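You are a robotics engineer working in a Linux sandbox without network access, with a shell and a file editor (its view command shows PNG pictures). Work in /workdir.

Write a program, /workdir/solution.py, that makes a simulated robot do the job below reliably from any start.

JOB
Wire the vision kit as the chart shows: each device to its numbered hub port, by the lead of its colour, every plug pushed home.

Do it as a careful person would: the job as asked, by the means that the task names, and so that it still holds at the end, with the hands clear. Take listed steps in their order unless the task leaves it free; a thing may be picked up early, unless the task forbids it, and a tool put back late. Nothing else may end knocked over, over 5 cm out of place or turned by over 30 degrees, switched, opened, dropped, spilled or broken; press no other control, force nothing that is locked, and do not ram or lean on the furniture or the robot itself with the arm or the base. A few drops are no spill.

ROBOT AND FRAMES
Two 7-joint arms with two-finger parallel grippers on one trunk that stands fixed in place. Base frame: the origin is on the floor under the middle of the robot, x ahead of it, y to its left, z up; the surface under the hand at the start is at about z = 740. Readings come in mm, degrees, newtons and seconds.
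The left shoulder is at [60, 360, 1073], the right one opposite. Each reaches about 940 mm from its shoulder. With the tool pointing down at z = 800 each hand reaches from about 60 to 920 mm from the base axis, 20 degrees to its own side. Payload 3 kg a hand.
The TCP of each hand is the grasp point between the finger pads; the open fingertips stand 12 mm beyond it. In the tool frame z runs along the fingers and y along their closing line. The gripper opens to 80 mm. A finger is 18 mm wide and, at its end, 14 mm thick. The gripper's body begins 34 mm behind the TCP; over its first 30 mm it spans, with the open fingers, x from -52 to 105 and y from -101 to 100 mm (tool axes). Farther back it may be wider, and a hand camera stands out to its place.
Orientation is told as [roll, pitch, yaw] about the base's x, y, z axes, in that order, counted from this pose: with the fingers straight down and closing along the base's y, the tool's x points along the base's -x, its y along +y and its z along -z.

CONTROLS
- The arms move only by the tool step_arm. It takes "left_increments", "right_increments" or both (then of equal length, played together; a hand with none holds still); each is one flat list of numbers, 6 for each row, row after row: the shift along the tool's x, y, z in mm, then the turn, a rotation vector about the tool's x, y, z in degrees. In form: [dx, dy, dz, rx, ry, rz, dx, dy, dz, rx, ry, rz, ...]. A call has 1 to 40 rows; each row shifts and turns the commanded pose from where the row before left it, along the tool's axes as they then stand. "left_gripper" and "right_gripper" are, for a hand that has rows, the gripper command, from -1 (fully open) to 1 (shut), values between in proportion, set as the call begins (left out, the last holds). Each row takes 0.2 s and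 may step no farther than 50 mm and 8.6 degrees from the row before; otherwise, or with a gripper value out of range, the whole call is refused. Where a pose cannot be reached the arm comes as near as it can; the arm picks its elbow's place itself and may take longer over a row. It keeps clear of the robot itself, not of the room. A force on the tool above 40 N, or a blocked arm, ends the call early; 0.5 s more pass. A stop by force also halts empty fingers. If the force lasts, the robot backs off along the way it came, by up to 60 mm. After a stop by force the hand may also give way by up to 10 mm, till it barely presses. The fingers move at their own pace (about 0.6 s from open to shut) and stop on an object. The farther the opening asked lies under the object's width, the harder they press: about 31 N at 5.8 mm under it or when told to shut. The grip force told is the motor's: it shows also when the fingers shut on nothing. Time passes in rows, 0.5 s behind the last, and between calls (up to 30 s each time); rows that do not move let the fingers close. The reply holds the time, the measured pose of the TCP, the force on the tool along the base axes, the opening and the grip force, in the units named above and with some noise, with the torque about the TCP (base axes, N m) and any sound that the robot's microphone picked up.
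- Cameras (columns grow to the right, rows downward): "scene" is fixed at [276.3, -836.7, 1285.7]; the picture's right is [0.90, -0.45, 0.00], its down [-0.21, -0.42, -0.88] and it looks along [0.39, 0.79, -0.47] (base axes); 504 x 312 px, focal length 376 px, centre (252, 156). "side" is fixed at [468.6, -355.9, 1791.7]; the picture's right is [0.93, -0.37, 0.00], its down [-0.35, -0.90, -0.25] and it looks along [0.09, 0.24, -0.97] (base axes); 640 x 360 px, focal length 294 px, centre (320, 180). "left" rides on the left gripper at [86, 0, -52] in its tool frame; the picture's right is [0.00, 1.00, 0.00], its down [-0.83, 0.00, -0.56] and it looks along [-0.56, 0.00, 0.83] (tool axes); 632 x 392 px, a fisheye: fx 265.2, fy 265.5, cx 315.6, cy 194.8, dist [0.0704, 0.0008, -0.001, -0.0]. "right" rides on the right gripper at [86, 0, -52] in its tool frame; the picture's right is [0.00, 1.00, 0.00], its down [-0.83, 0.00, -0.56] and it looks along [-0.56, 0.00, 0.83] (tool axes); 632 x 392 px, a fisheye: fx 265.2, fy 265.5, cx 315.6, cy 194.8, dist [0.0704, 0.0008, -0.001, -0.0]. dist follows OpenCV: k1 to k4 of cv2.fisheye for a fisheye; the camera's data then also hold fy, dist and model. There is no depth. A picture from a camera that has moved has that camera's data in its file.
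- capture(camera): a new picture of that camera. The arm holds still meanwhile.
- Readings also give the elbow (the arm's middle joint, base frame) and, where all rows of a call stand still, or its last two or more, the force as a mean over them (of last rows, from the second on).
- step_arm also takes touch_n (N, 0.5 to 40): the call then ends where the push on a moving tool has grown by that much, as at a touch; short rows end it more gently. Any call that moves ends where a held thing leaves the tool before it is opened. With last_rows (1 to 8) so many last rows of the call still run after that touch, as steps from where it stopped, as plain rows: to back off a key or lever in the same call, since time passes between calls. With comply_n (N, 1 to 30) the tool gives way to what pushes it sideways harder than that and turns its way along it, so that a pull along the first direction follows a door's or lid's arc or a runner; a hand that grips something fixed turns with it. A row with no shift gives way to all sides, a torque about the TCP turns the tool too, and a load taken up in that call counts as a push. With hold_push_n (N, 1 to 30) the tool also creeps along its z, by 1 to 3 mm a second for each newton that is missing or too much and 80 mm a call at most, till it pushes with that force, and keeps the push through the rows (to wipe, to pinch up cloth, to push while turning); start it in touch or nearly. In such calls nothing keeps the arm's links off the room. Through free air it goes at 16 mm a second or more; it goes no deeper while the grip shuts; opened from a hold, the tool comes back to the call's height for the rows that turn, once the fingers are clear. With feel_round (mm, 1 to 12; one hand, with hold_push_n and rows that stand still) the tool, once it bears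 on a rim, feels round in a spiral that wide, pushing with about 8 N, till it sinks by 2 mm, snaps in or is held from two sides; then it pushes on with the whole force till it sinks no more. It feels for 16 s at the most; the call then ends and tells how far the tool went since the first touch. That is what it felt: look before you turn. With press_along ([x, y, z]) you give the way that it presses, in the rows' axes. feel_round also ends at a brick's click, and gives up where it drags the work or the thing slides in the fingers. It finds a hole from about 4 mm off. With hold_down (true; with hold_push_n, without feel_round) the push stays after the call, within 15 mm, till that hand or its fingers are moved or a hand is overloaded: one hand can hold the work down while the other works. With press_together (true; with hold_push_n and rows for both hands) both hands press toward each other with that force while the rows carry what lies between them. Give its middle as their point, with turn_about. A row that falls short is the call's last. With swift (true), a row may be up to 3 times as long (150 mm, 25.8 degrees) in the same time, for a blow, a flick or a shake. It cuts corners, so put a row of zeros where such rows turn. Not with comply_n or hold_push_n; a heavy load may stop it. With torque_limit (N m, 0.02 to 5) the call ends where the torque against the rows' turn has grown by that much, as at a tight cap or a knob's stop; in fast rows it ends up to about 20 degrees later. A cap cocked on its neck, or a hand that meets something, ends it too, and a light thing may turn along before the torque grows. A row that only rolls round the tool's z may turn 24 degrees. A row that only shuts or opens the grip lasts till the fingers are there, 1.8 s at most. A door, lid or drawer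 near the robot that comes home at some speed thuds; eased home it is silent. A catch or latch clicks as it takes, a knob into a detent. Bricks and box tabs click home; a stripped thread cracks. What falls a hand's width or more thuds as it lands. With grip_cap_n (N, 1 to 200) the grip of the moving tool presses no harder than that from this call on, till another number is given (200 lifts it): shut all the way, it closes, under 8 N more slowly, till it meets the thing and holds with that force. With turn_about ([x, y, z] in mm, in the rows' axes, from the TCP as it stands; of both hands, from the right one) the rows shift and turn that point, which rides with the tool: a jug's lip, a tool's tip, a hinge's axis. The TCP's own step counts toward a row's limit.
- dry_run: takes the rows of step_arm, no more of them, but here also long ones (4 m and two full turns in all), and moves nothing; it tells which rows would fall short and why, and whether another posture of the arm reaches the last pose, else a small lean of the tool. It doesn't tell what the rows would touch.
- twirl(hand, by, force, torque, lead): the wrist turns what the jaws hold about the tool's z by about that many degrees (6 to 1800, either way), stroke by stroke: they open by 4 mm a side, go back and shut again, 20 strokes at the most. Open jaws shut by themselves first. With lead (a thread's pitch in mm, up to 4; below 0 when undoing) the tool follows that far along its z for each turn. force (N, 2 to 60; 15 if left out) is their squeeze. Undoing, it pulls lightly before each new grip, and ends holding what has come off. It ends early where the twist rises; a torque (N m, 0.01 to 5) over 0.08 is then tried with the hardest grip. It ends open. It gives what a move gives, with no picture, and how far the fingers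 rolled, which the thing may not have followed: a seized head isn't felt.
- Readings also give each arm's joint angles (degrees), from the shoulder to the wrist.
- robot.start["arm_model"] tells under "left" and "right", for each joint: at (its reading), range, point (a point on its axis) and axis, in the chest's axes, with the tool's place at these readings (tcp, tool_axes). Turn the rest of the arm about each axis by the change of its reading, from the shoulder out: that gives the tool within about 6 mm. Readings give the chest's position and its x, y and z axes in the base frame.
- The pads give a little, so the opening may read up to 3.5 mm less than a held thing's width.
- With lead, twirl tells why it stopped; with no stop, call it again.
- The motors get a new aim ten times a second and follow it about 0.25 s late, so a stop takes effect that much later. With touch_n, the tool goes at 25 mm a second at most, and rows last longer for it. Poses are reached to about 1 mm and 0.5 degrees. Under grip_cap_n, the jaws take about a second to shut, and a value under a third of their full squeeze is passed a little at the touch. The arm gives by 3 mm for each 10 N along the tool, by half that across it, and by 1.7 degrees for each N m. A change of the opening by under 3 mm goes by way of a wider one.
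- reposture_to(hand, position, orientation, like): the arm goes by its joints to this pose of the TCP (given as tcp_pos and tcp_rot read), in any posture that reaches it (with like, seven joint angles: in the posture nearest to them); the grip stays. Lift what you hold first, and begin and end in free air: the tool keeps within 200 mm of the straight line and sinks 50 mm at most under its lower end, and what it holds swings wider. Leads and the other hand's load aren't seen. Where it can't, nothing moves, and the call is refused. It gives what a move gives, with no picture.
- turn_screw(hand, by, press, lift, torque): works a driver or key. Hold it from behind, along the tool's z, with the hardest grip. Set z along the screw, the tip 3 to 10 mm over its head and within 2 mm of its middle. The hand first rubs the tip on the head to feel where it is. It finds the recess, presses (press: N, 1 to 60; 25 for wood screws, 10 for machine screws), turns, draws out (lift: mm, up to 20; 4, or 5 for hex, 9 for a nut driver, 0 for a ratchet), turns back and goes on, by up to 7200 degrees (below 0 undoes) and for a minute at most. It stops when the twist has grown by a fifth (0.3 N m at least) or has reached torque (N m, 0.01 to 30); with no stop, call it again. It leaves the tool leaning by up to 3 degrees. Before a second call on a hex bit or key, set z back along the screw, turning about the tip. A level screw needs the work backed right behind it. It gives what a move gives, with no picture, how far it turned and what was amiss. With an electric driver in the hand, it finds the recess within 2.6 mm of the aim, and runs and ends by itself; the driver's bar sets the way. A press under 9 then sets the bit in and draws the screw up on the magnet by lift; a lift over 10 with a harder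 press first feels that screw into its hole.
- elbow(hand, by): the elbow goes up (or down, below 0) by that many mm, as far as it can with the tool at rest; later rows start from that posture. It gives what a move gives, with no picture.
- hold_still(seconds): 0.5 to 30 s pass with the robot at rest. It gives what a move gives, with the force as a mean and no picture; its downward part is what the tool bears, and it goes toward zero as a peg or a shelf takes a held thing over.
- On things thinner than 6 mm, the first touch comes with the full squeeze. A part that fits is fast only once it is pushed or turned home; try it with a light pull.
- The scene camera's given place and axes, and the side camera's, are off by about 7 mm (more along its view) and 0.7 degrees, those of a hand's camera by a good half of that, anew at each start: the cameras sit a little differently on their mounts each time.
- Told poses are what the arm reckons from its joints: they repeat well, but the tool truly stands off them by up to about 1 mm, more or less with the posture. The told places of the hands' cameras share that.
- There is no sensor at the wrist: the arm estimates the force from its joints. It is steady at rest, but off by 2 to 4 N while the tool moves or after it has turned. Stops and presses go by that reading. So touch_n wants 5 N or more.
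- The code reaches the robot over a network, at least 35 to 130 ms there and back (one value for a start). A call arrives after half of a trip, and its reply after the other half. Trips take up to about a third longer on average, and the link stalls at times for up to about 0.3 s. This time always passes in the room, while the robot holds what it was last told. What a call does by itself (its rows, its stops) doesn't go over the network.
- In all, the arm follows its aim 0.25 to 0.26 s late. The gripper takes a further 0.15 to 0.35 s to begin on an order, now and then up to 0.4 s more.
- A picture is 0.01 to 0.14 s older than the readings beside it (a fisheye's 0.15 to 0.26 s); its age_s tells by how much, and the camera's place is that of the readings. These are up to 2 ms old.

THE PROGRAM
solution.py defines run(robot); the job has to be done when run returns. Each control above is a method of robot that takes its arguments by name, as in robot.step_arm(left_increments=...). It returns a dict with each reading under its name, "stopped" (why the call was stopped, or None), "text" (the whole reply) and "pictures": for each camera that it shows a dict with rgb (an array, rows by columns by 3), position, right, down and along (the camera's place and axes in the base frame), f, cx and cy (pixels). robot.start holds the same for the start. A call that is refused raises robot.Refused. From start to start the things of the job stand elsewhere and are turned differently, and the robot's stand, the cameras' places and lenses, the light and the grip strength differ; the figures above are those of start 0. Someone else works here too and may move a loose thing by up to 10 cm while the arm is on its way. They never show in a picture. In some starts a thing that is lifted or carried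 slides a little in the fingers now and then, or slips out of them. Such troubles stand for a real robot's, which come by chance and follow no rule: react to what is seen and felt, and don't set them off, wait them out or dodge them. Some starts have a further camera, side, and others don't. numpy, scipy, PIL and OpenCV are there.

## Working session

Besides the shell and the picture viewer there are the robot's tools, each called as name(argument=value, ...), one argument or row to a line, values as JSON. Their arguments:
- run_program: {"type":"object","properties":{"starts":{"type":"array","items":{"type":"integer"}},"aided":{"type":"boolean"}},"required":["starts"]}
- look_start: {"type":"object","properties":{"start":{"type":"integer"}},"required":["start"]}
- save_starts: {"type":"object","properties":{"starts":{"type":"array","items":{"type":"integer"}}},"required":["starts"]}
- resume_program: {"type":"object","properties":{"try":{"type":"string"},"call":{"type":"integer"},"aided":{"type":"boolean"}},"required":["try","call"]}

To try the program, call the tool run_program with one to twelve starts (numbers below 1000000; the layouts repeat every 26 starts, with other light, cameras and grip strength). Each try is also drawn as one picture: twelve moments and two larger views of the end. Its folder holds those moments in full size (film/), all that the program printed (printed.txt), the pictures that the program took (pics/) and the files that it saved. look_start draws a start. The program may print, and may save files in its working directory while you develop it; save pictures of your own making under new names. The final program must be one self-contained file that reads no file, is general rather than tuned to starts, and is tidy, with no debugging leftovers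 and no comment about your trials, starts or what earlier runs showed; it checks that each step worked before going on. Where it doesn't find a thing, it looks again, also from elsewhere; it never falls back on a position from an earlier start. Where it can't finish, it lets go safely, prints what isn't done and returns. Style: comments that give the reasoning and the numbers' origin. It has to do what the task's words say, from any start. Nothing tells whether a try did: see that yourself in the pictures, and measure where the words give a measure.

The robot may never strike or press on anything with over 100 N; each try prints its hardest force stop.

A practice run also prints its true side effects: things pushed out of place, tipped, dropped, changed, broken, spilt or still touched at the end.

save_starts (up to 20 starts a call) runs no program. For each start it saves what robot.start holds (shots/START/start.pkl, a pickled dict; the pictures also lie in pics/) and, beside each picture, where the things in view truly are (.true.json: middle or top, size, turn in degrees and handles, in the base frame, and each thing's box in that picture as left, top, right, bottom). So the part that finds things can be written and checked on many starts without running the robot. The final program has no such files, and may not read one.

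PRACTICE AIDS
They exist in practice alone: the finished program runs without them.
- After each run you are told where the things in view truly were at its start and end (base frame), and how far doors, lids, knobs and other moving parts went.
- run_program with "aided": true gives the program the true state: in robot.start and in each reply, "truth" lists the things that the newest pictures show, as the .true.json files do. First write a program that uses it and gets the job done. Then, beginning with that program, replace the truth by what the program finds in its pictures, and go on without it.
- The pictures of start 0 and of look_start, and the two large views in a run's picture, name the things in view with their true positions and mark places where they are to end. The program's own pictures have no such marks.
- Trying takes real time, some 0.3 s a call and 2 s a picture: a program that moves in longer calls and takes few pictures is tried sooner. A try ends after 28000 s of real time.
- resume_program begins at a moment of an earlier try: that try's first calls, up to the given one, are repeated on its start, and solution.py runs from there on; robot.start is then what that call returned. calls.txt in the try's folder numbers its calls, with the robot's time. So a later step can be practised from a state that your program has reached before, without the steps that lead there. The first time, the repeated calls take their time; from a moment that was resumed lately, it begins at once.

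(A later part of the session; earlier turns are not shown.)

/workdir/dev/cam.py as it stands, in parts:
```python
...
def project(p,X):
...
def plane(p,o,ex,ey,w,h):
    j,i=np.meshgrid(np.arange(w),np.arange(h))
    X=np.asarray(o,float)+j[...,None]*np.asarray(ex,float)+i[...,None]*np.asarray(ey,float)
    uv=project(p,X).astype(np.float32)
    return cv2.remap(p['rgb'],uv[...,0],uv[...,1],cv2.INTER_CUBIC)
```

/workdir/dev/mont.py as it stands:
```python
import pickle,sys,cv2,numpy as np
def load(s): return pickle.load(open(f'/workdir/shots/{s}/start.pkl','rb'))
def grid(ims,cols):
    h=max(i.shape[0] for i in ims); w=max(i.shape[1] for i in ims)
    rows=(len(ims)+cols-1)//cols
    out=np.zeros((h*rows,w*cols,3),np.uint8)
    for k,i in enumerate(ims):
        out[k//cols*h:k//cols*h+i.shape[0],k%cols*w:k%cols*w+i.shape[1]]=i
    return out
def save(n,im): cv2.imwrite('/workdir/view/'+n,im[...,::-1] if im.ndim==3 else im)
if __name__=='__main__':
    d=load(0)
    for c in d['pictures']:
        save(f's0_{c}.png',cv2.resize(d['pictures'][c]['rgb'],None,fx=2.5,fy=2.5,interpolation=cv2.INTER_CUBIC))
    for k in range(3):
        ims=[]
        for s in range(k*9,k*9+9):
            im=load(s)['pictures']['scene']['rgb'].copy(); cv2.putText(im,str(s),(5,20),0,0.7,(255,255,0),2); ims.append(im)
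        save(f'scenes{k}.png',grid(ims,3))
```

run_program(
  starts=[0],
  aided=true,
)

```text
start 0: the program ran to its end; ended at 57 s after 51 calls; force stops 0; side effects: none; picture: runs/003_start0/film.png
truly, at the start (base frame, mm): yellow lead middle [609.0, -1.0, 743.0]; yellow plug middle [715.0, 50.0, 746.0], turned -76.0 degrees; yellow plug middle [727.0, 3.0, 746.0], turned -76.0 degrees; red lead middle [511.0, 226.0, 740.0]; red plug middle [617.0, 277.0, 746.0], turned -76.0 degrees; red plug middle [629.0, 231.0, 746.0], turned -76.0 degrees; white lead middle [628.0, -172.0, 743.0]; white plug middle [712.0, -89.0, 746.0], turned -57.0 degrees; white plug middle [738.0, -129.0, 746.0], turned -57.0 degrees; green lead middle [689.0, 25.0, 748.0]; green plug middle [734.0, 132.0, 746.0], turned -33.0 degrees; green plug middle [774.0, 106.0, 746.0], turned -33.0 degrees; purple lead middle [629.0, -439.0, 744.0]; purple plug middle [734.0, -383.0, 747.0], turned -75.0 degrees; purple plug middle [747.0, -430.0, 746.0], turned -72.0 degrees; blue lead middle [674.0, -377.0, 743.0]
truly, at the end (base frame, mm): yellow lead middle [609.0, -1.0, 743.0]; yellow plug middle [715.0, 50.0, 746.0], turned -76.0 degrees; yellow plug middle [727.0, 3.0, 746.0], turned -76.0 degrees; red lead middle [511.0, 226.0, 740.0]; red plug middle [617.0, 277.0, 746.0], turned -76.0 degrees; red plug middle [629.0, 231.0, 746.0], turned -76.0 degrees; white lead middle [628.0, -172.0, 743.0]; white plug middle [712.0, -89.0, 746.0], turned -57.0 degrees; white plug middle [738.0, -129.0, 746.0], turned -57.0 degrees; green lead middle [689.0, 25.0, 748.0]; green plug middle [734.0, 132.0, 746.0], turned -33.0 degrees; green plug middle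 [774.0, 106.0, 746.0], turned -33.0 degrees; purple lead middle [629.0, -439.0, 744.0]; purple plug middle [734.0, -383.0, 747.0], turned -75.0 degrees; purple plug middle [747.0, -430.0, 746.0], turned -72.0 degrees; blue lead middle [674.0, -377.0, 743.0]
 F [-0.9, -0.2, 0.0] w 80.1 0.2 j [4.8, 40.9, 5.2, 103.2, -5.3, 36.0, 26.8] None []
cap 12 left  real 1.0
left t 27.0 real 1.0 go [700 270 770] err [-0.8  1.  -0.9] [ 0.26 -0.24  0.05] F [-0.3, -0.9, -0.3] w 80.1 0.0 j [0.4, 48.7, 7.6, 89.6, -1.0, 55.8, 20.9] None []
cap 13 left  real 1.2
left t 29.3 real 1.3 go [630 250 860] err [ 1.  -0.7  0.6] [ 0.1  0.3 -0. ] F [-1.7, -0.8, -0.3] w 80.1 0.0 j [1.7, 23.9, 9.3, 120.3, -6.4, 36.6, 15.4] None []
left t 33.0 real 2.7 go [630 240 860] err [ 0.3 -0.4  1.2] [-0.1  -0.02  0.2 ] F [-1.6, -0.3, -3.3] w 80.1 0.0 j [20.9, 23.9, -9.0, 120.3, 6.3, 36.2, 111.8] None []
left t 35.2 real 1.6 go [630 240 775] err [-0.8  1.4 -0.1] [-0.07 -0.12  0.  ] F [-1.9, -2.1, -4.0] w 80.1 0.1 j [23.4, 35.0, -10.8, 118.6, 13.6, 27.4, 106.5] None []
cap 14 left  real 1.0
left t 36.8 real 1.3 go [630 240 860] err [ 0.1 -1.   0.5] [-0.07 -0.12  0.  ] F [-1.1, -1.7, -3.7] w 80.1 0.0 j [26.3, 24.4, -14.3, 120.3, 10.0, 36.4, 109.2] None []
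left t 39.0 real 2.0 go [630 255 860] err [ 0.7 -7.9  0.3] [  0.19  -0.13 -42.7 ] F [-2.4, -2.6, -3.1] w 80.1 0.0 j [80.9, 80.3, -84.4, 114.4, 83.4, 80.7, 118.8] None []
cap 15 left  real 1.5
left t 41.1 real 1.8 go [ 600  240 1000] err [-0.3  0.3  0.1] [0.34 0.29 0.  ] F [-2.4, -2.7, -4.3] w 80.1 0.1 j [87.8, 70.7, -98.2, 116.7, 68.7, 88.5, 73.9] None []
left t 44.8 real 2.8 go [ 600  100 1000] err [0.2 0.1 0.1] [-0.2 -0.1 -0.3] F [-0.5, 0.6, 0.2] w 16.2 0.1 j [94.3, 60.6, -89.8, 107.9, 62.1, 81.1, -11.6] None []
cap 16 left  real 1.1
right t 48.4 real 2.5 go [ 600 -150 1050] err [ 0.3 -0.3  0.6] [ 0.3  -0.14 -0.04] F [-0.1, 2.6, -0.9] w 80.1 0.0 j [-27.7, 6.0, 39.4, 122.1, 51.6, 55.8, -110.1] None []
cap 17 right  real 1.1
cap 18 scene  real 0.4
right t 49.9 real 0.7 go [ 640 -100 1080] err [ 0.1 -0.7 -0.4] [-0.3  0.   0. ] F [0.8, 2.5, -1.3] w 80.1 0.1 j [-28.7, 15.5, 44.9, 112.5, 55.4, 55.3, -109.2] None []
cap 19 right  real 1.1
right t 51.5 real 0.9 go [ 560 -100 1080] err [0.6 0.5 0.2] [0.2  0.17 0.05] F [-1.8, 1.6, -0.3] w 80.1 0.1 j [-31.9, -1.1, 46.3, 127.2, 68.7, 60.8, -116.2] None []
cap 20 right  real 1.0
left t 54.9 real 2.1 go [ 560   40 1000] err [0.1 0.  1. ] [-0.2  0.2 -0. ] F [1.0, 2.9, 1.8] w 16.2 0.1 j [101.6, 48.2, -83.6, 110.2, 51.3, 72.3, -89.7] None []
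cap 21 right  real 1.1
left t 56.9 real 1.4 go [ 560   40 1000] err [-0.2 -0.2 -0.1] [0.3 0.  0.1] F [-0.1, 1.4, 2.3] w 0.0 23.0 j [101.7, 48.4, -83.6, 110.2, 51.1, 72.1, -89.5] None []
cap 22 right  real 0.9
cap 23 left  real 1.7
```

```bash
cd /workdir; ls runs runs/003_start0 runs/003_start0/pics | head -40; head -50 runs/003_start0/printed.txt | cut -c1-330; head -5 runs/003_start0/calls.txt | cut -c1-200; cd dev; python3 -c "
from mont import *
S=pickle.load(open('../runs/003_start0/shots.pkl','rb'))
def f(i):
    im=cv2.resize(S[i]['rgb'][::-1,::-1],None,fx=1.5,fy=1.5,interpolation=cv2.INTER_CUBIC);cv2.putText(im,str(i),(5,20),0,0.7,(255,255,0),2);return im
save('a.png',grid([f(i) for i in [1,2,4,5,7,10]],2))
save('b.png',grid([f(i) for i in [13,14,17,19,21,23]],2))
"
```

```text
runs:
003_start0

runs/003_start0:
calls.txt
film
film.png
pics
printed.txt
shots.pkl
solution.py

runs/003_start0/pics:
000_left.json
000_left.png
000_right.json
000_right.png
000_scene.json
000_scene.png
000_side.json
000_side.png
002_right.json
002_right.png
004_right.json
004_right.png
007_right.json
007_right.png
009_right.json
009_right.png
011_right.json
011_right.png
014_right.json
014_right.png
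016_right.json
016_right.png
018_right.json
018_right.png
021_right.json
021_right.png
024_left.json
right t 2.4 real 1.9 go [ 640 -170  900] err [-0.3 -0.5  0.5] [-0.09 -0.   -0.03] F [-0.7, -0.4, 2.0] w 80.1 0.0 j [14.9, 19.2, 2.1, 126.9, -24.1, 16.0, 38.9] None []
time_s: 2.4
left_tcp_pos: [505.6, 159.6, 1113.6]
left_tcp_rot: [0.0, 0.0, 0.0]
left_force: [-0.9, -0.8, 0.3]
left_ft_torque: [0.03, -0.13, 0.04]
left_gripper_width: 80.1
left_finger_force: 0.1
left_joint angles: [17.8, -11.9, 6.0, 125.5, 1.3, 66.3, 23.2]
left_elbow: [72.0, 346.9, 1399.0]
right_tcp_pos: [639.7, -170.5, 900.5]
right_tcp_rot: [-0.1, -20.0, 0.0]
right_force: [-0.7, -0.4, 2.0]
right_ft_torque: [0.01, -0.02, 0.16]
right_gripper_width: 80.1
right_finger_force: 0.0
right_joint angles: [14.9, 19.2, 2.1, 126.9, -24.1, 16.0, 38.9]
right_elbow: [234.9, -309.9, 1344.0]
right joints allow a turn about the tool's z of: [140.0, -270.0]
chest position: [-0.2, -0.1, 1073.2]
chest axes: [[1.0, 0.0002, 0.0001], [-0.0002, 1.0, 0.0001], [-0.0001, -0.0001, 1.0]]
['stopped', 'text', 'time_s', 'left_tcp_pos', 'left_tcp_rot', 'left_force', 'left_ft_torque', 'left_gripper_width', 'left_finger_force', 'left_joint angles', 'left_elbow', 'right_tcp_pos', 'right_tcp_rot', 'right_force', 'right_ft_torque', 'right_gripper_width', 'right_finger_force', 'right_joint angles', 'right_elbow', "right j
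cap 0 right  real 1.2
right t 4.2 real 1.2 go [ 700 -130  830] err [ 0.4  0.1 -0.4] [0.09 0.2  0.25] F [-0.6, 1.6, -0.3] w 80.1 0.1 j [30.4, 37.9, -14.4, 113.0, -35.8, 2.3, 56.5] None []
cap 1 right  real 1.1
right t 5.5 real 0.9 go [ 740 -130  830] err [0.1 0.3 0.6] [-0.09 -0.2  -0.25] F [0.3, 0.0, 0.3] w 80.1 0.0 j [25.6, 41.9, -10.0, 104.8, -33.2, 6.2, 52.2] None []
cap 2 right  real 1.1
right t 6.9 real 1.1 go [740 -60 830] err [-0.5 -0.2 -0.1] [-0.09 -0.    0.05] F [-1.0, 1.4, 1.1] w 80.1 0.1 j [30.9, 45.2, -9.5, 98.1, -31.1, 11.6, 54.9] None []
cap 3 right  real 1.0
right t 9.1 real 1.4 go [ 740 -280  830] err [ 0.5 -0.1 -0.8] [-0.09 -0.1  -0.05] F [-0.9, 1.7, 1.4] w 80.1 0.1 j [7.2, 38.3, -4.8, 113.1, -33.6, -1.5, 38.0] None []
cap 4 right  real 1.0
right t 10.7 real 1.1 go [ 740 -400  830] err [ 0.3 -0.2  0. ] [0.43 0.2  0.05] F [-0.9, 2.4, -0.3] w 80.1 0.0 j [-15.7, 38.6, 7.7, 113.7, -34.6, -1.7, 24.0] None []
cap 5 right  real 1.1
right t 12.1 real 1.0 go [ 740 -400  900] err [-1.1  0.2 -0.5] [-0.26 -0.    0.05] F [0.2, 2.0, 0.3] w 80.1 0.1 j [-23.3, 30.2, 16.8, 116.6, -34.2, 5.5, 22.2] None []
cap 6 right  real 0.9
right t 13.8 real 1.5 go [ 725 -400  780] err [ 0.6  0.7 -0.1] [ 0.  -0.2  0.1] F [0.0, 0.0, 1.0] w 80.1 0.0 j [-23.2, 47.1, 21.7, 97.5, -24.9, 40.0, 11.4] None []
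cap 7 right  real 1.0
right t 15.8 real 1.1 go [ 700 -400  900] err [ 0.7 -0.7  0.1] [ 0.2  0.1 -0. ] F [1.2, 1.3, -0.3] w 80.1 0.0 j [-29.4, 31.2, 28.3, 105.5, -18.9, 48.1, 8.2] None []
cap 8 right  real 1.1
right t 17.8 real 1.3 go [ 600 -300 1000] err [ 0.2  1.2 -0.4] [-0.3 -0.1 -0.1] F [0.7, -0.1, 0.8] w 80.1 0.1 j [-30.1, 5.0, 37.1, 124.7, -4.3, 51.3, 9.7] None []
left t 20.2 real 1.9 go [700 230 900] err [ 0.1 -0.5  0. ] [0.  0.1 0. ] F [0.0, -0.2, 1.2] w 80.1 0.1 j [17.6, 25.1, -9.0, 123.0, -27.1, 3.1, 37.1] None []
cap 9 left  real 1.0
left t 21.8 real 1.0 go [740 200 830] err [0.2 0.3 0.3] [-0.   0.1  0.1] F [-0.4, -1.9, 0.6] w 80.1 0.1 j [20.6, 39.7, -10.4, 110.6, -25.4, 1.2, 39.6] None []
cap 10 left  real 1.1
left t 23.4 real 1.2 go [740  90 830] err [ 0.4 -0.4  0.4] [0. 0. 0.] F [0.1, 0.1, 0.3] w 80.1 0.1 j [32.8, 44.1, -13.5, 101.9, -22.4, 8.0, 46.8] None []
cap 11 left  real 1.0
left t 25.6 real 1.3 go [700 250 790] err [ 0.5 -0.1 -0.3] [-0.29 -0.07 -0.2 ] F [-0.9, -0.2, 0.0] w 80.1 0.2 j [4.8, 40.9, 5.2, 103.2, -5.3, 36.0, 26.8] None []
cap 12 left  real 1.0
left t 27.0 real 1.0 go [700 270 770] err [-0.8  1.  -0.9] [ 0.26 -0.24  0.05] F [-0.3, -0.9, -0.3] w 80.1 0.0 j [0.4, 48.7, 7.6, 89.6, -1.0, 55.8, 20.9] None []
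cap 13 left  real 1.2
1 2.4 s step_arm
2 2.6 s capture
3 4.2 s step_arm
4 4.3 s capture
5 5.5 s step_arm
```

View /workdir/view/a.png

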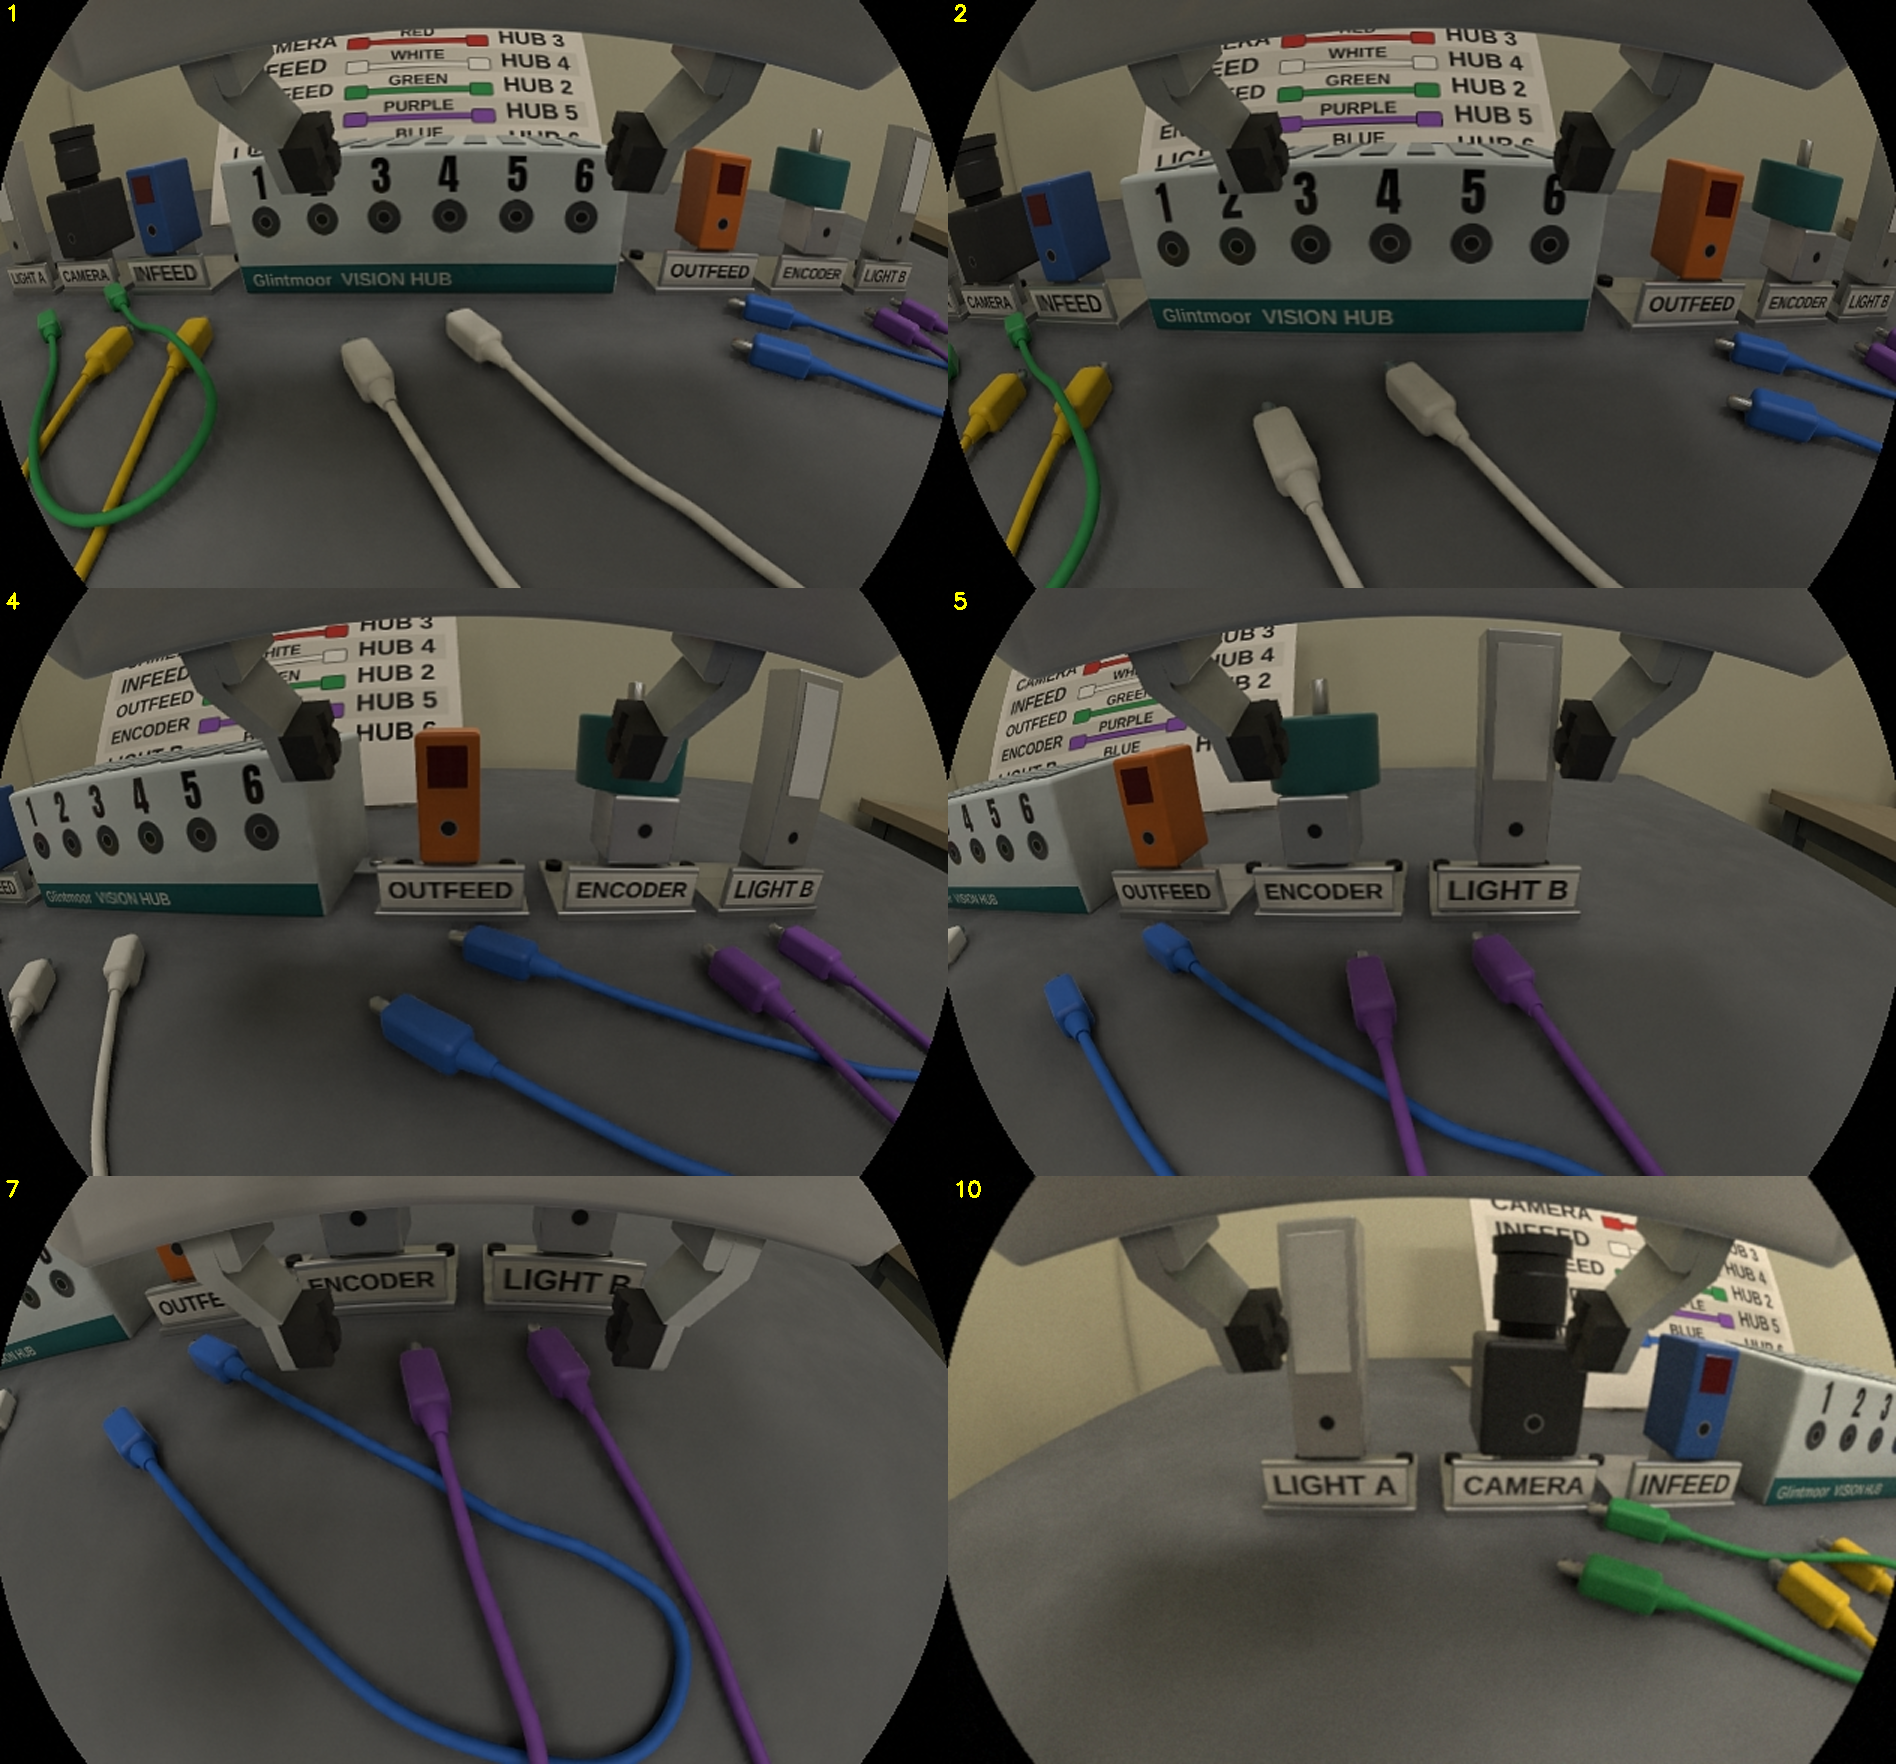

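View /workdir/view/b.png

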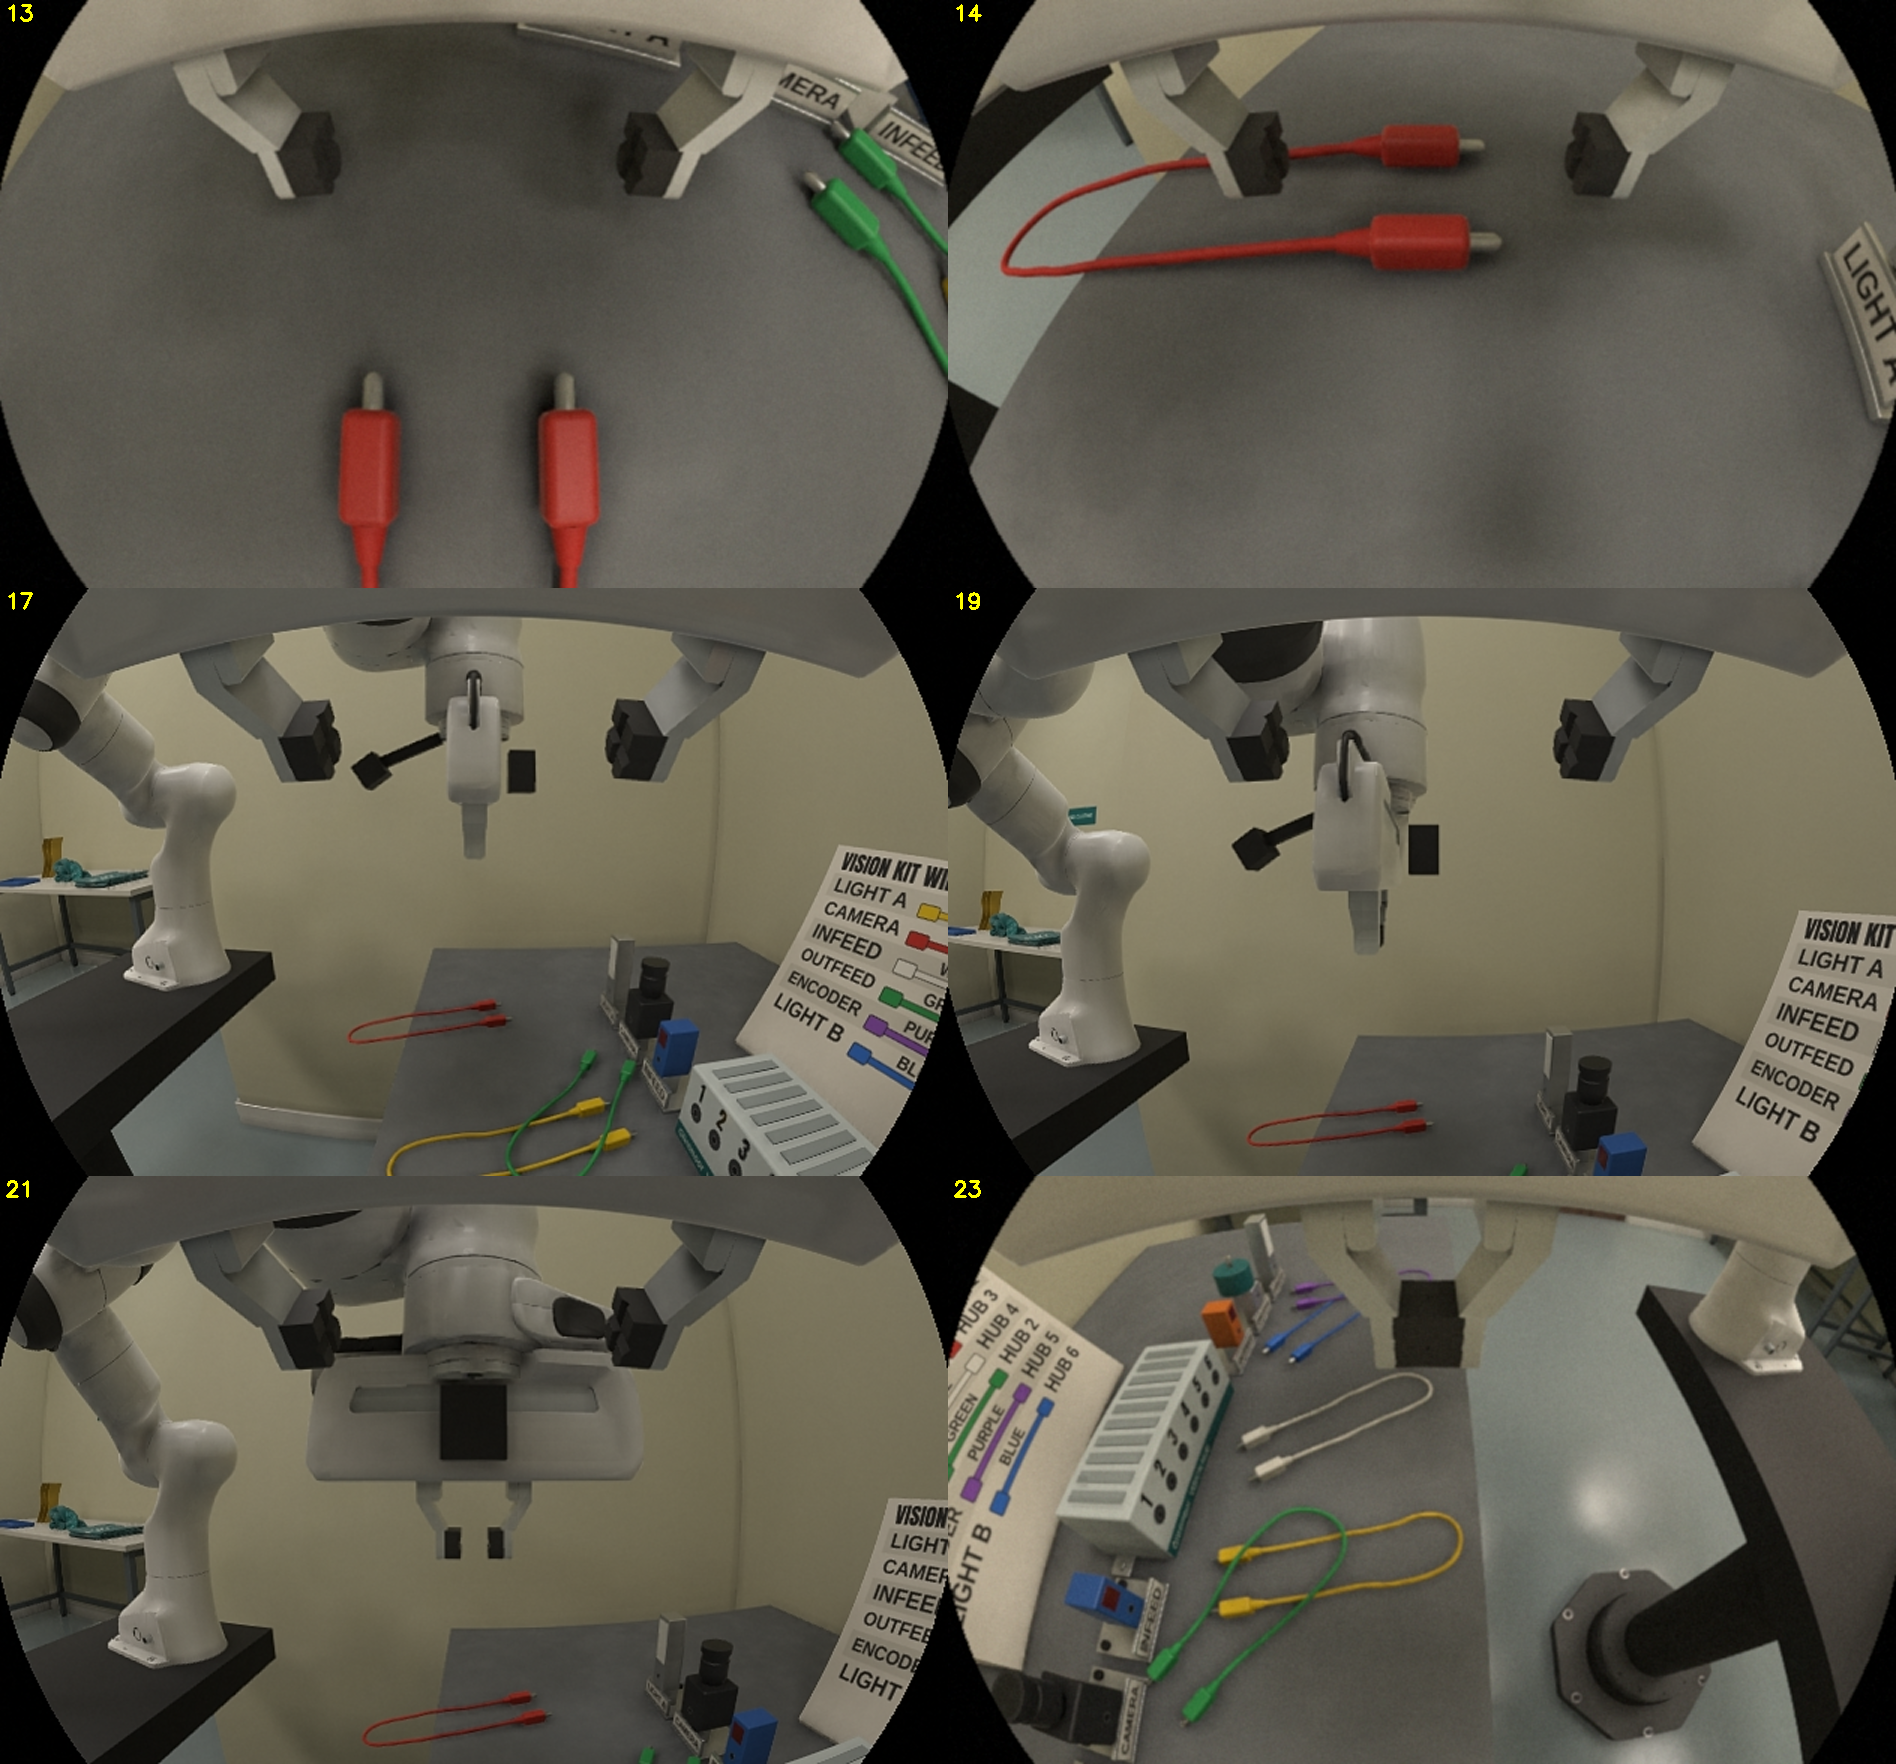

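```bash
cd /workdir/dev; cat > meas.py <<'E'
from mont import *; from cam import *
S=pickle.load(open('../runs/003_start0/shots.pkl','rb'))
def view(p,o,ex,ey,xr,yr,sc,g=10,gain=1.5):
    ex=np.array(ex,float);ey=np.array(ey,float)
    im=plane(p,np.array(o)+ex*xr[0]+ey*yr[1],ex/sc,-ey/sc,int((xr[1]-xr[0])*sc),int((yr[1]-yr[0])*sc))
    im=np.clip(im*gain,0,255).astype(np.uint8)
    for x in range(int(np.ceil(xr[0]/g))*g,xr[1],g):
        for y in range(int(np.ceil(yr[0]/g))*g,yr[1],g):
            cv2.circle(im,(int((x-xr[0])*sc),int((yr[1]-y)*sc)),1,(0,255,255),-1)
            if x==int(np.ceil(xr[0]/g))*g: cv2.putText(im,str(y),(2,int((yr[1]-y)*sc)+4),0,0.35,(255,255,0),1)
        if g*sc>=28 or (x//g)%2==0: cv2.putText(im,str(x),(int((x-xr[0])*sc)-8,10),0,0.35,(255,255,0),1)
    return im
def tri(obs):
    A=np.zeros((3,3));b=np.zeros(3)
    for p,uv in obs:
        d=ray(p,uv);M=np.eye(3)-np.outer(d,d);A+=M;b+=M@p['position']
    X=np.linalg.solve(A,b); return X,[np.round(project(p,X)-uv,1) for p,uv in obs]
def px(x,y): return np.array([631-((x%948)+.5)/1.5+.5,391-((y%588)+.5)/1.5+.5])
if __name__=='__main__':
    for n,o in dict(h1=[(1,266,221),(2,1171,248),(4,41,845)],h4=[(1,449,215),(2,1389,243),(4,150,837)],h5=[(1,516,215),(2,1471,243),(4,201,834)],h6=[(1,581,217),(2,1549,245),(4,261,832)],
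      out=[(1,723,224),(2,1710,250),(4,448,828),(5,1147,837)],enc=[(2,1817,257),(4,645,831),(5,1314,831),(7,358,1218)],lb=[(4,793,837),(5,1516,829),(7,580,1217)]).items():
        print(n,*tri([(S[i],px(x,y)) for i,x,y in o]))
    a=view(S[17],[600,100,1000],[1,0,0],[0,0,1],(-120,80),(-20,180),4)
    b=view(S[21],[560,40,1000],[1,0,0],[0,0,1],(-50,50),(-20,80),8)
    c,s=np.cos(np.radians(14)),np.sin(np.radians(14))
    d=view(S[13],[629,231,746.5],[c,s,0],[-s,c,0],(-35,30),(-12,12),12,5)
    e=view(S[14],[629,231,746.5],[c,s,0],[-s*.8,c*.8,.6],(-35,30),(-12,12),12,5)
    save('a.png',np.concatenate([grid([a,b],2)[:,:1560],grid([d,e],2)],0))
E
python3 meas.py
```

```text
h1 [797.22307817 -14.91447229 780.08599652] [array([ 0.4, -0.6]), array([-0.5,  0.2]), array([0.1, 0.4])]
h4 [ 796.90752612 -117.15325174  780.19424474] [array([-0.1, -0.8]), array([0.1, 0.4]), array([0. , 0.5])]
h5 [ 796.53411672 -151.36038836  780.37408106] [array([-0.1, -0.7]), array([0.2, 0.4]), array([0. , 0.5])]
h6 [ 796.15011454 -185.24586547  780.12887693] [array([-0. , -0.6]), array([0.1, 0.3]), array([0. , 0.4])]
out [ 794.93153648 -269.77431771  780.5343562 ] [array([ 0.1, -0.2]), array([-0. , -0.3]), array([-0. ,  0.4]), array([0. , 0.2])]
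enc [ 794.36320813 -354.63989368  779.36085846] [array([ 0.4, -1.5]), array([-0.7, -1.5]), array([-0.2, -1.3]), array([1.1, 5.2])]
lb [ 795.35971314 -439.83120868  778.84605468] [array([-0.1, -2.1]), array([-0.5, -1.9]), array([0.5, 4.8])]
```

View /workdir/view/a.png

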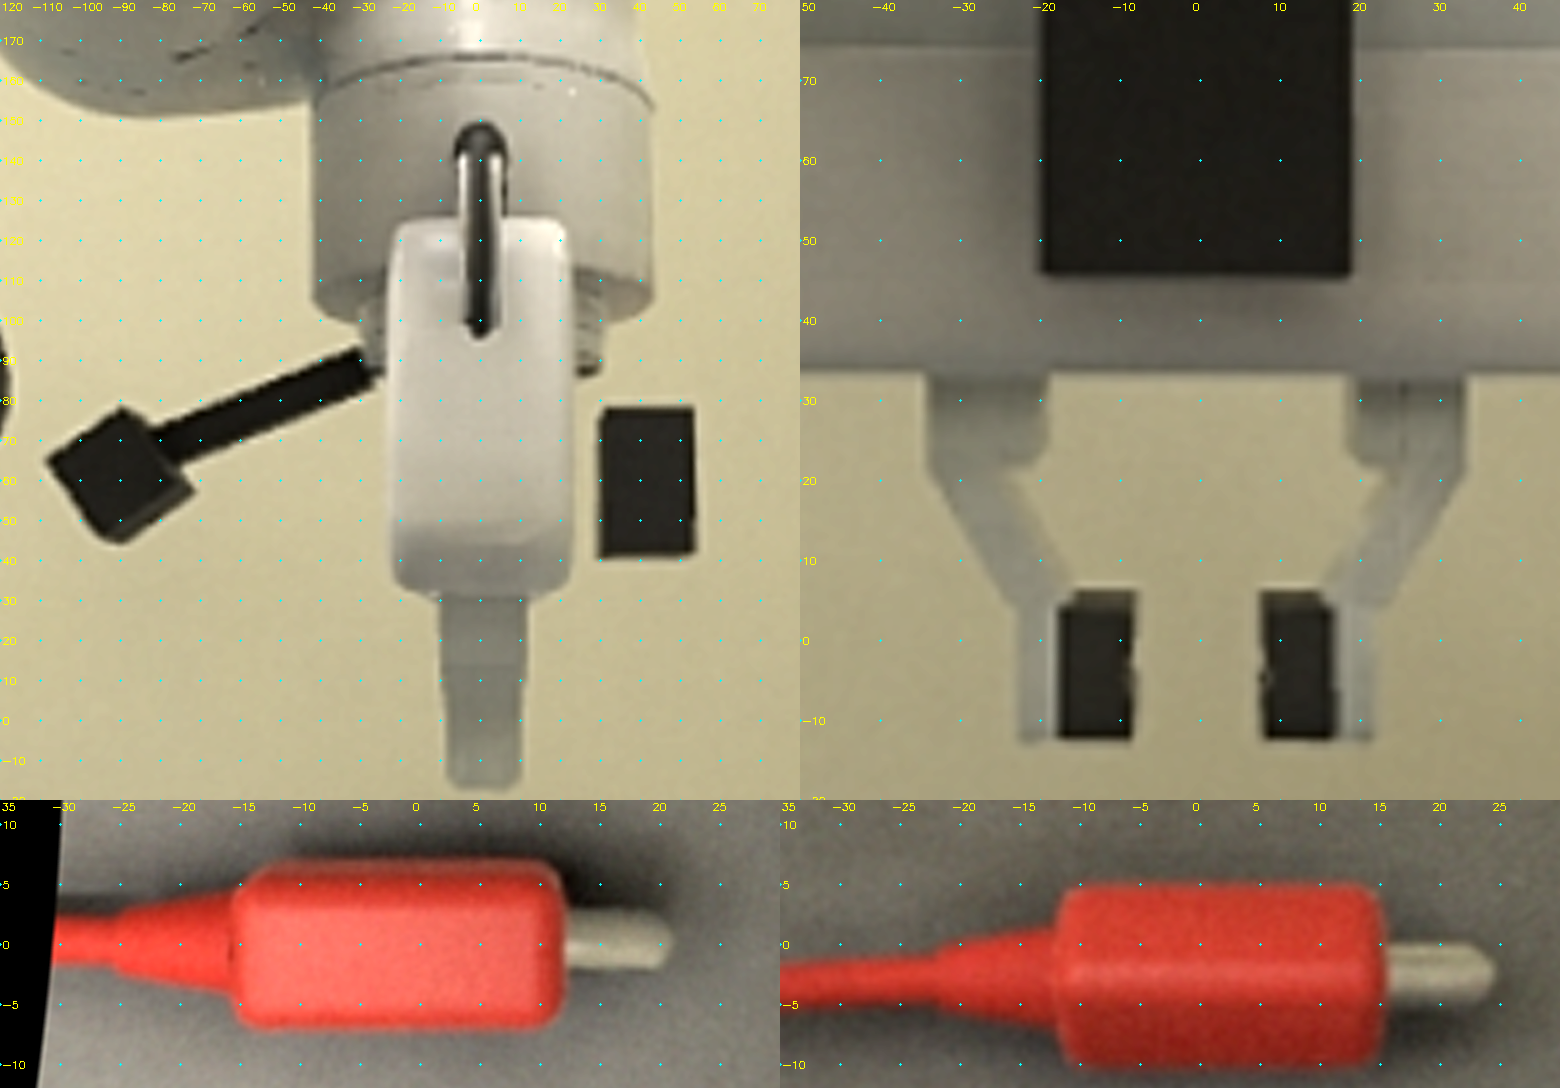

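```bash
cd /workdir/dev; cat > ba0.py <<'E'
from meas import *
from base0 import *
from scipy.optimize import least_squares
offs=np.array([340,255,170,85,51,17,-17,-51,-85,-170,-255,-340.])
def corr(p,c):
    q=dict(p); A=np.array([p['right'],p['down'],p['along']]).T
    A2=A@Rot.from_rotvec(c[3:6],degrees=True).as_matrix()
    q['position']=p['position']+A@c[:3]; q['right'],q['down'],q['along']=A2.T
    if len(c)>6:
        q['f']=p['f']*(1+c[6]/100); q['fy']=p['fy']*(1+c[6]/100); q['cx']=p['cx']+c[7]; q['cy']=p['cy']+c[8]
    return q
def find(p,X,hub):
    sc=4;R=18
    im=plane(p,X+[0,R,R],[0,-1/sc,0],[0,0,-1/sc],2*R*sc+1,2*R*sc+1).astype(np.float32).max(2)
    n=(11 if hub else 6)*sc; r=np.hypot(*np.mgrid[-n:n+1,-n:n+1])/sc
    t=np.where(r<3,0,np.where(r<4,.6,np.where(r<9,.2,1))) if hub else np.where(r<3,0,np.where(r<4,1,.8))
    t=cv2.GaussianBlur(t.astype(np.float32),(0,0),2)
    m=cv2.matchTemplate(im,t,cv2.TM_CCOEFF_NORMED); i,j=np.unravel_index(m[1:-1,1:-1].argmax(),m[1:-1,1:-1].shape); i+=1;j+=1
    f=lambda a,b,c:.5*(a-c)/(a-2*b+c-1e-9)
    ii=i+f(*m[i-1:i+2,j]);jj=j+f(*m[i,j-1:j+2])
    return project(p,X+[0,R-(jj+n)/sc,R-(ii+n)/sc]),m[i,j]
if __name__=='__main__':
  res={}
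  for h,idx in(('right',range(0,9)),('left',range(9,13))):
    obs=[]
    for i in idx:
        for k,o in enumerate(offs):
            X=np.array([796,-100+o,780]); d=X-S[i]['position']
            if d[0]/np.linalg.norm(d)<.6: continue
            uv,sc=find(S[i],X,abs(o)<100)
            if sc>.75: obs.append((i,k,uv))
    for nc in (6,9):
        def f(x):
            c=x[:nc];P=x[nc:].reshape(12,3)
            return np.concatenate([project(corr(S[i],c),P[k])-uv for i,k,uv in obs]+[c[:3]/4*.2,c[3:6]/.4*.2,c[6:]*.01,(x[nc:]-x0[nc:])*.001])
        x0=np.concatenate([np.zeros(nc)]+[[796,-100+o,780] for o in offs])
        r=least_squares(f,x0,loss='soft_l1',f_scale=.3)
        print(h,len(obs),np.round(r.x[:nc],2),'rms',np.sqrt(np.mean(r.fun[:2*len(obs)]**2)),np.median(np.abs(r.fun[:2*len(obs)])))
        print(np.round(r.x[nc:].reshape(12,3)-np.outer(offs,[0,1,0]),1).T, [sum(k==j for _,k,_ in obs) for j in range(12)])
    res[h]=r.x[:9]
  a=view(corr(S[10],res['left']),[795,0,0],[0,-1,0],[0,0,1],(-290,-20),(730,880),4,gain=1.3)
  b=view(corr(S[5],res['right']),[795,0,0],[0,-1,0],[0,0,1],(310,490),(730,880),4)
  c=view(corr(S[2],res['right']),[795,0,0],[0,-1,0],[0,0,1],(-20,320),(730,840),4)
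  d=view(corr(S[2],res['right']),[795,0,0],[0,-1,0],[0,0,1],(106,128),(769,791),20,5)
  save('a.png',np.concatenate([np.concatenate([a,b],1),np.concatenate([c,d],1)]))
E
python3 ba0.py
```

```text
right 53 [-4.27 -0.21 -8.3  -0.44  0.24  0.04] rms 0.33965377463907437 0.1240616906514731
[[ 796.   796.   788.   788.5  788.6  788.8  788.8  788.9  788.9  788.7
   789.3  789.6]
 [-100.  -100.  -104.8 -104.3 -104.2 -104.  -103.9 -103.8 -103.7 -103.4
  -103.4 -103.5]
 [ 780.   780.   785.2  785.   785.   784.9  784.8  784.8  784.7  784.7
   784.4  784.1]] [0, 0, 4, 4, 4, 5, 5, 5, 5, 8, 7, 6]
right 53 [-3.51 -0.64 -8.64 -0.23  0.1   0.05  0.16 -0.7  -1.05] rms 0.3376568445464017 0.11301178389281574
[[ 796.   796.   788.3  788.6  788.5  788.8  788.8  788.8  788.8  788.6
   789.1  789.4]
 [-100.  -100.  -103.9 -103.5 -103.4 -103.2 -103.1 -103.  -102.9 -102.6
  -102.6 -102.7]
 [ 780.   780.   784.9  784.7  784.6  784.6  784.5  784.5  784.4  784.4
   784.1  783.9]] [0, 0, 4, 4, 4, 5, 5, 5, 5, 8, 7, 6]
left 11 [-1.68  2.41 -3.16 -0.22  0.17  0.06] rms 0.058162065869921994 0.03221067208372119
[[ 788.7  796.   789.3  793.7  792.7  792.   796.   796.   796.   796.
   796.   796. ]
 [-102.1 -100.  -101.8 -104.5 -104.5 -104.4 -100.  -100.  -100.  -100.
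  -100.  -100. ]
 [ 784.4  780.   783.8  782.3  782.5  782.7  780.   780.   780.   780.
   780.   780. ]] [4, 0, 4, 1, 1, 1, 0, 0, 0, 0, 0, 0]
left 11 [-1.61  2.   -3.3  -0.04 -0.08  0.06  0.12 -1.59 -1.1 ] rms 0.020163303787206117 0.009571884107216988
[[ 788.8  796.   789.5  793.8  793.   792.2  796.   796.   796.   796.
   796.   796. ]
 [-101.6 -100.  -101.5 -104.2 -104.2 -104.1 -100.  -100.  -100.  -100.
  -100.  -100. ]
 [ 784.2  780.   783.6  782.1  782.3  782.6  780.   780.   780.   780.
   780.   780. ]] [4, 0, 4, 1, 1, 1, 0, 0, 0, 0, 0, 0]
```

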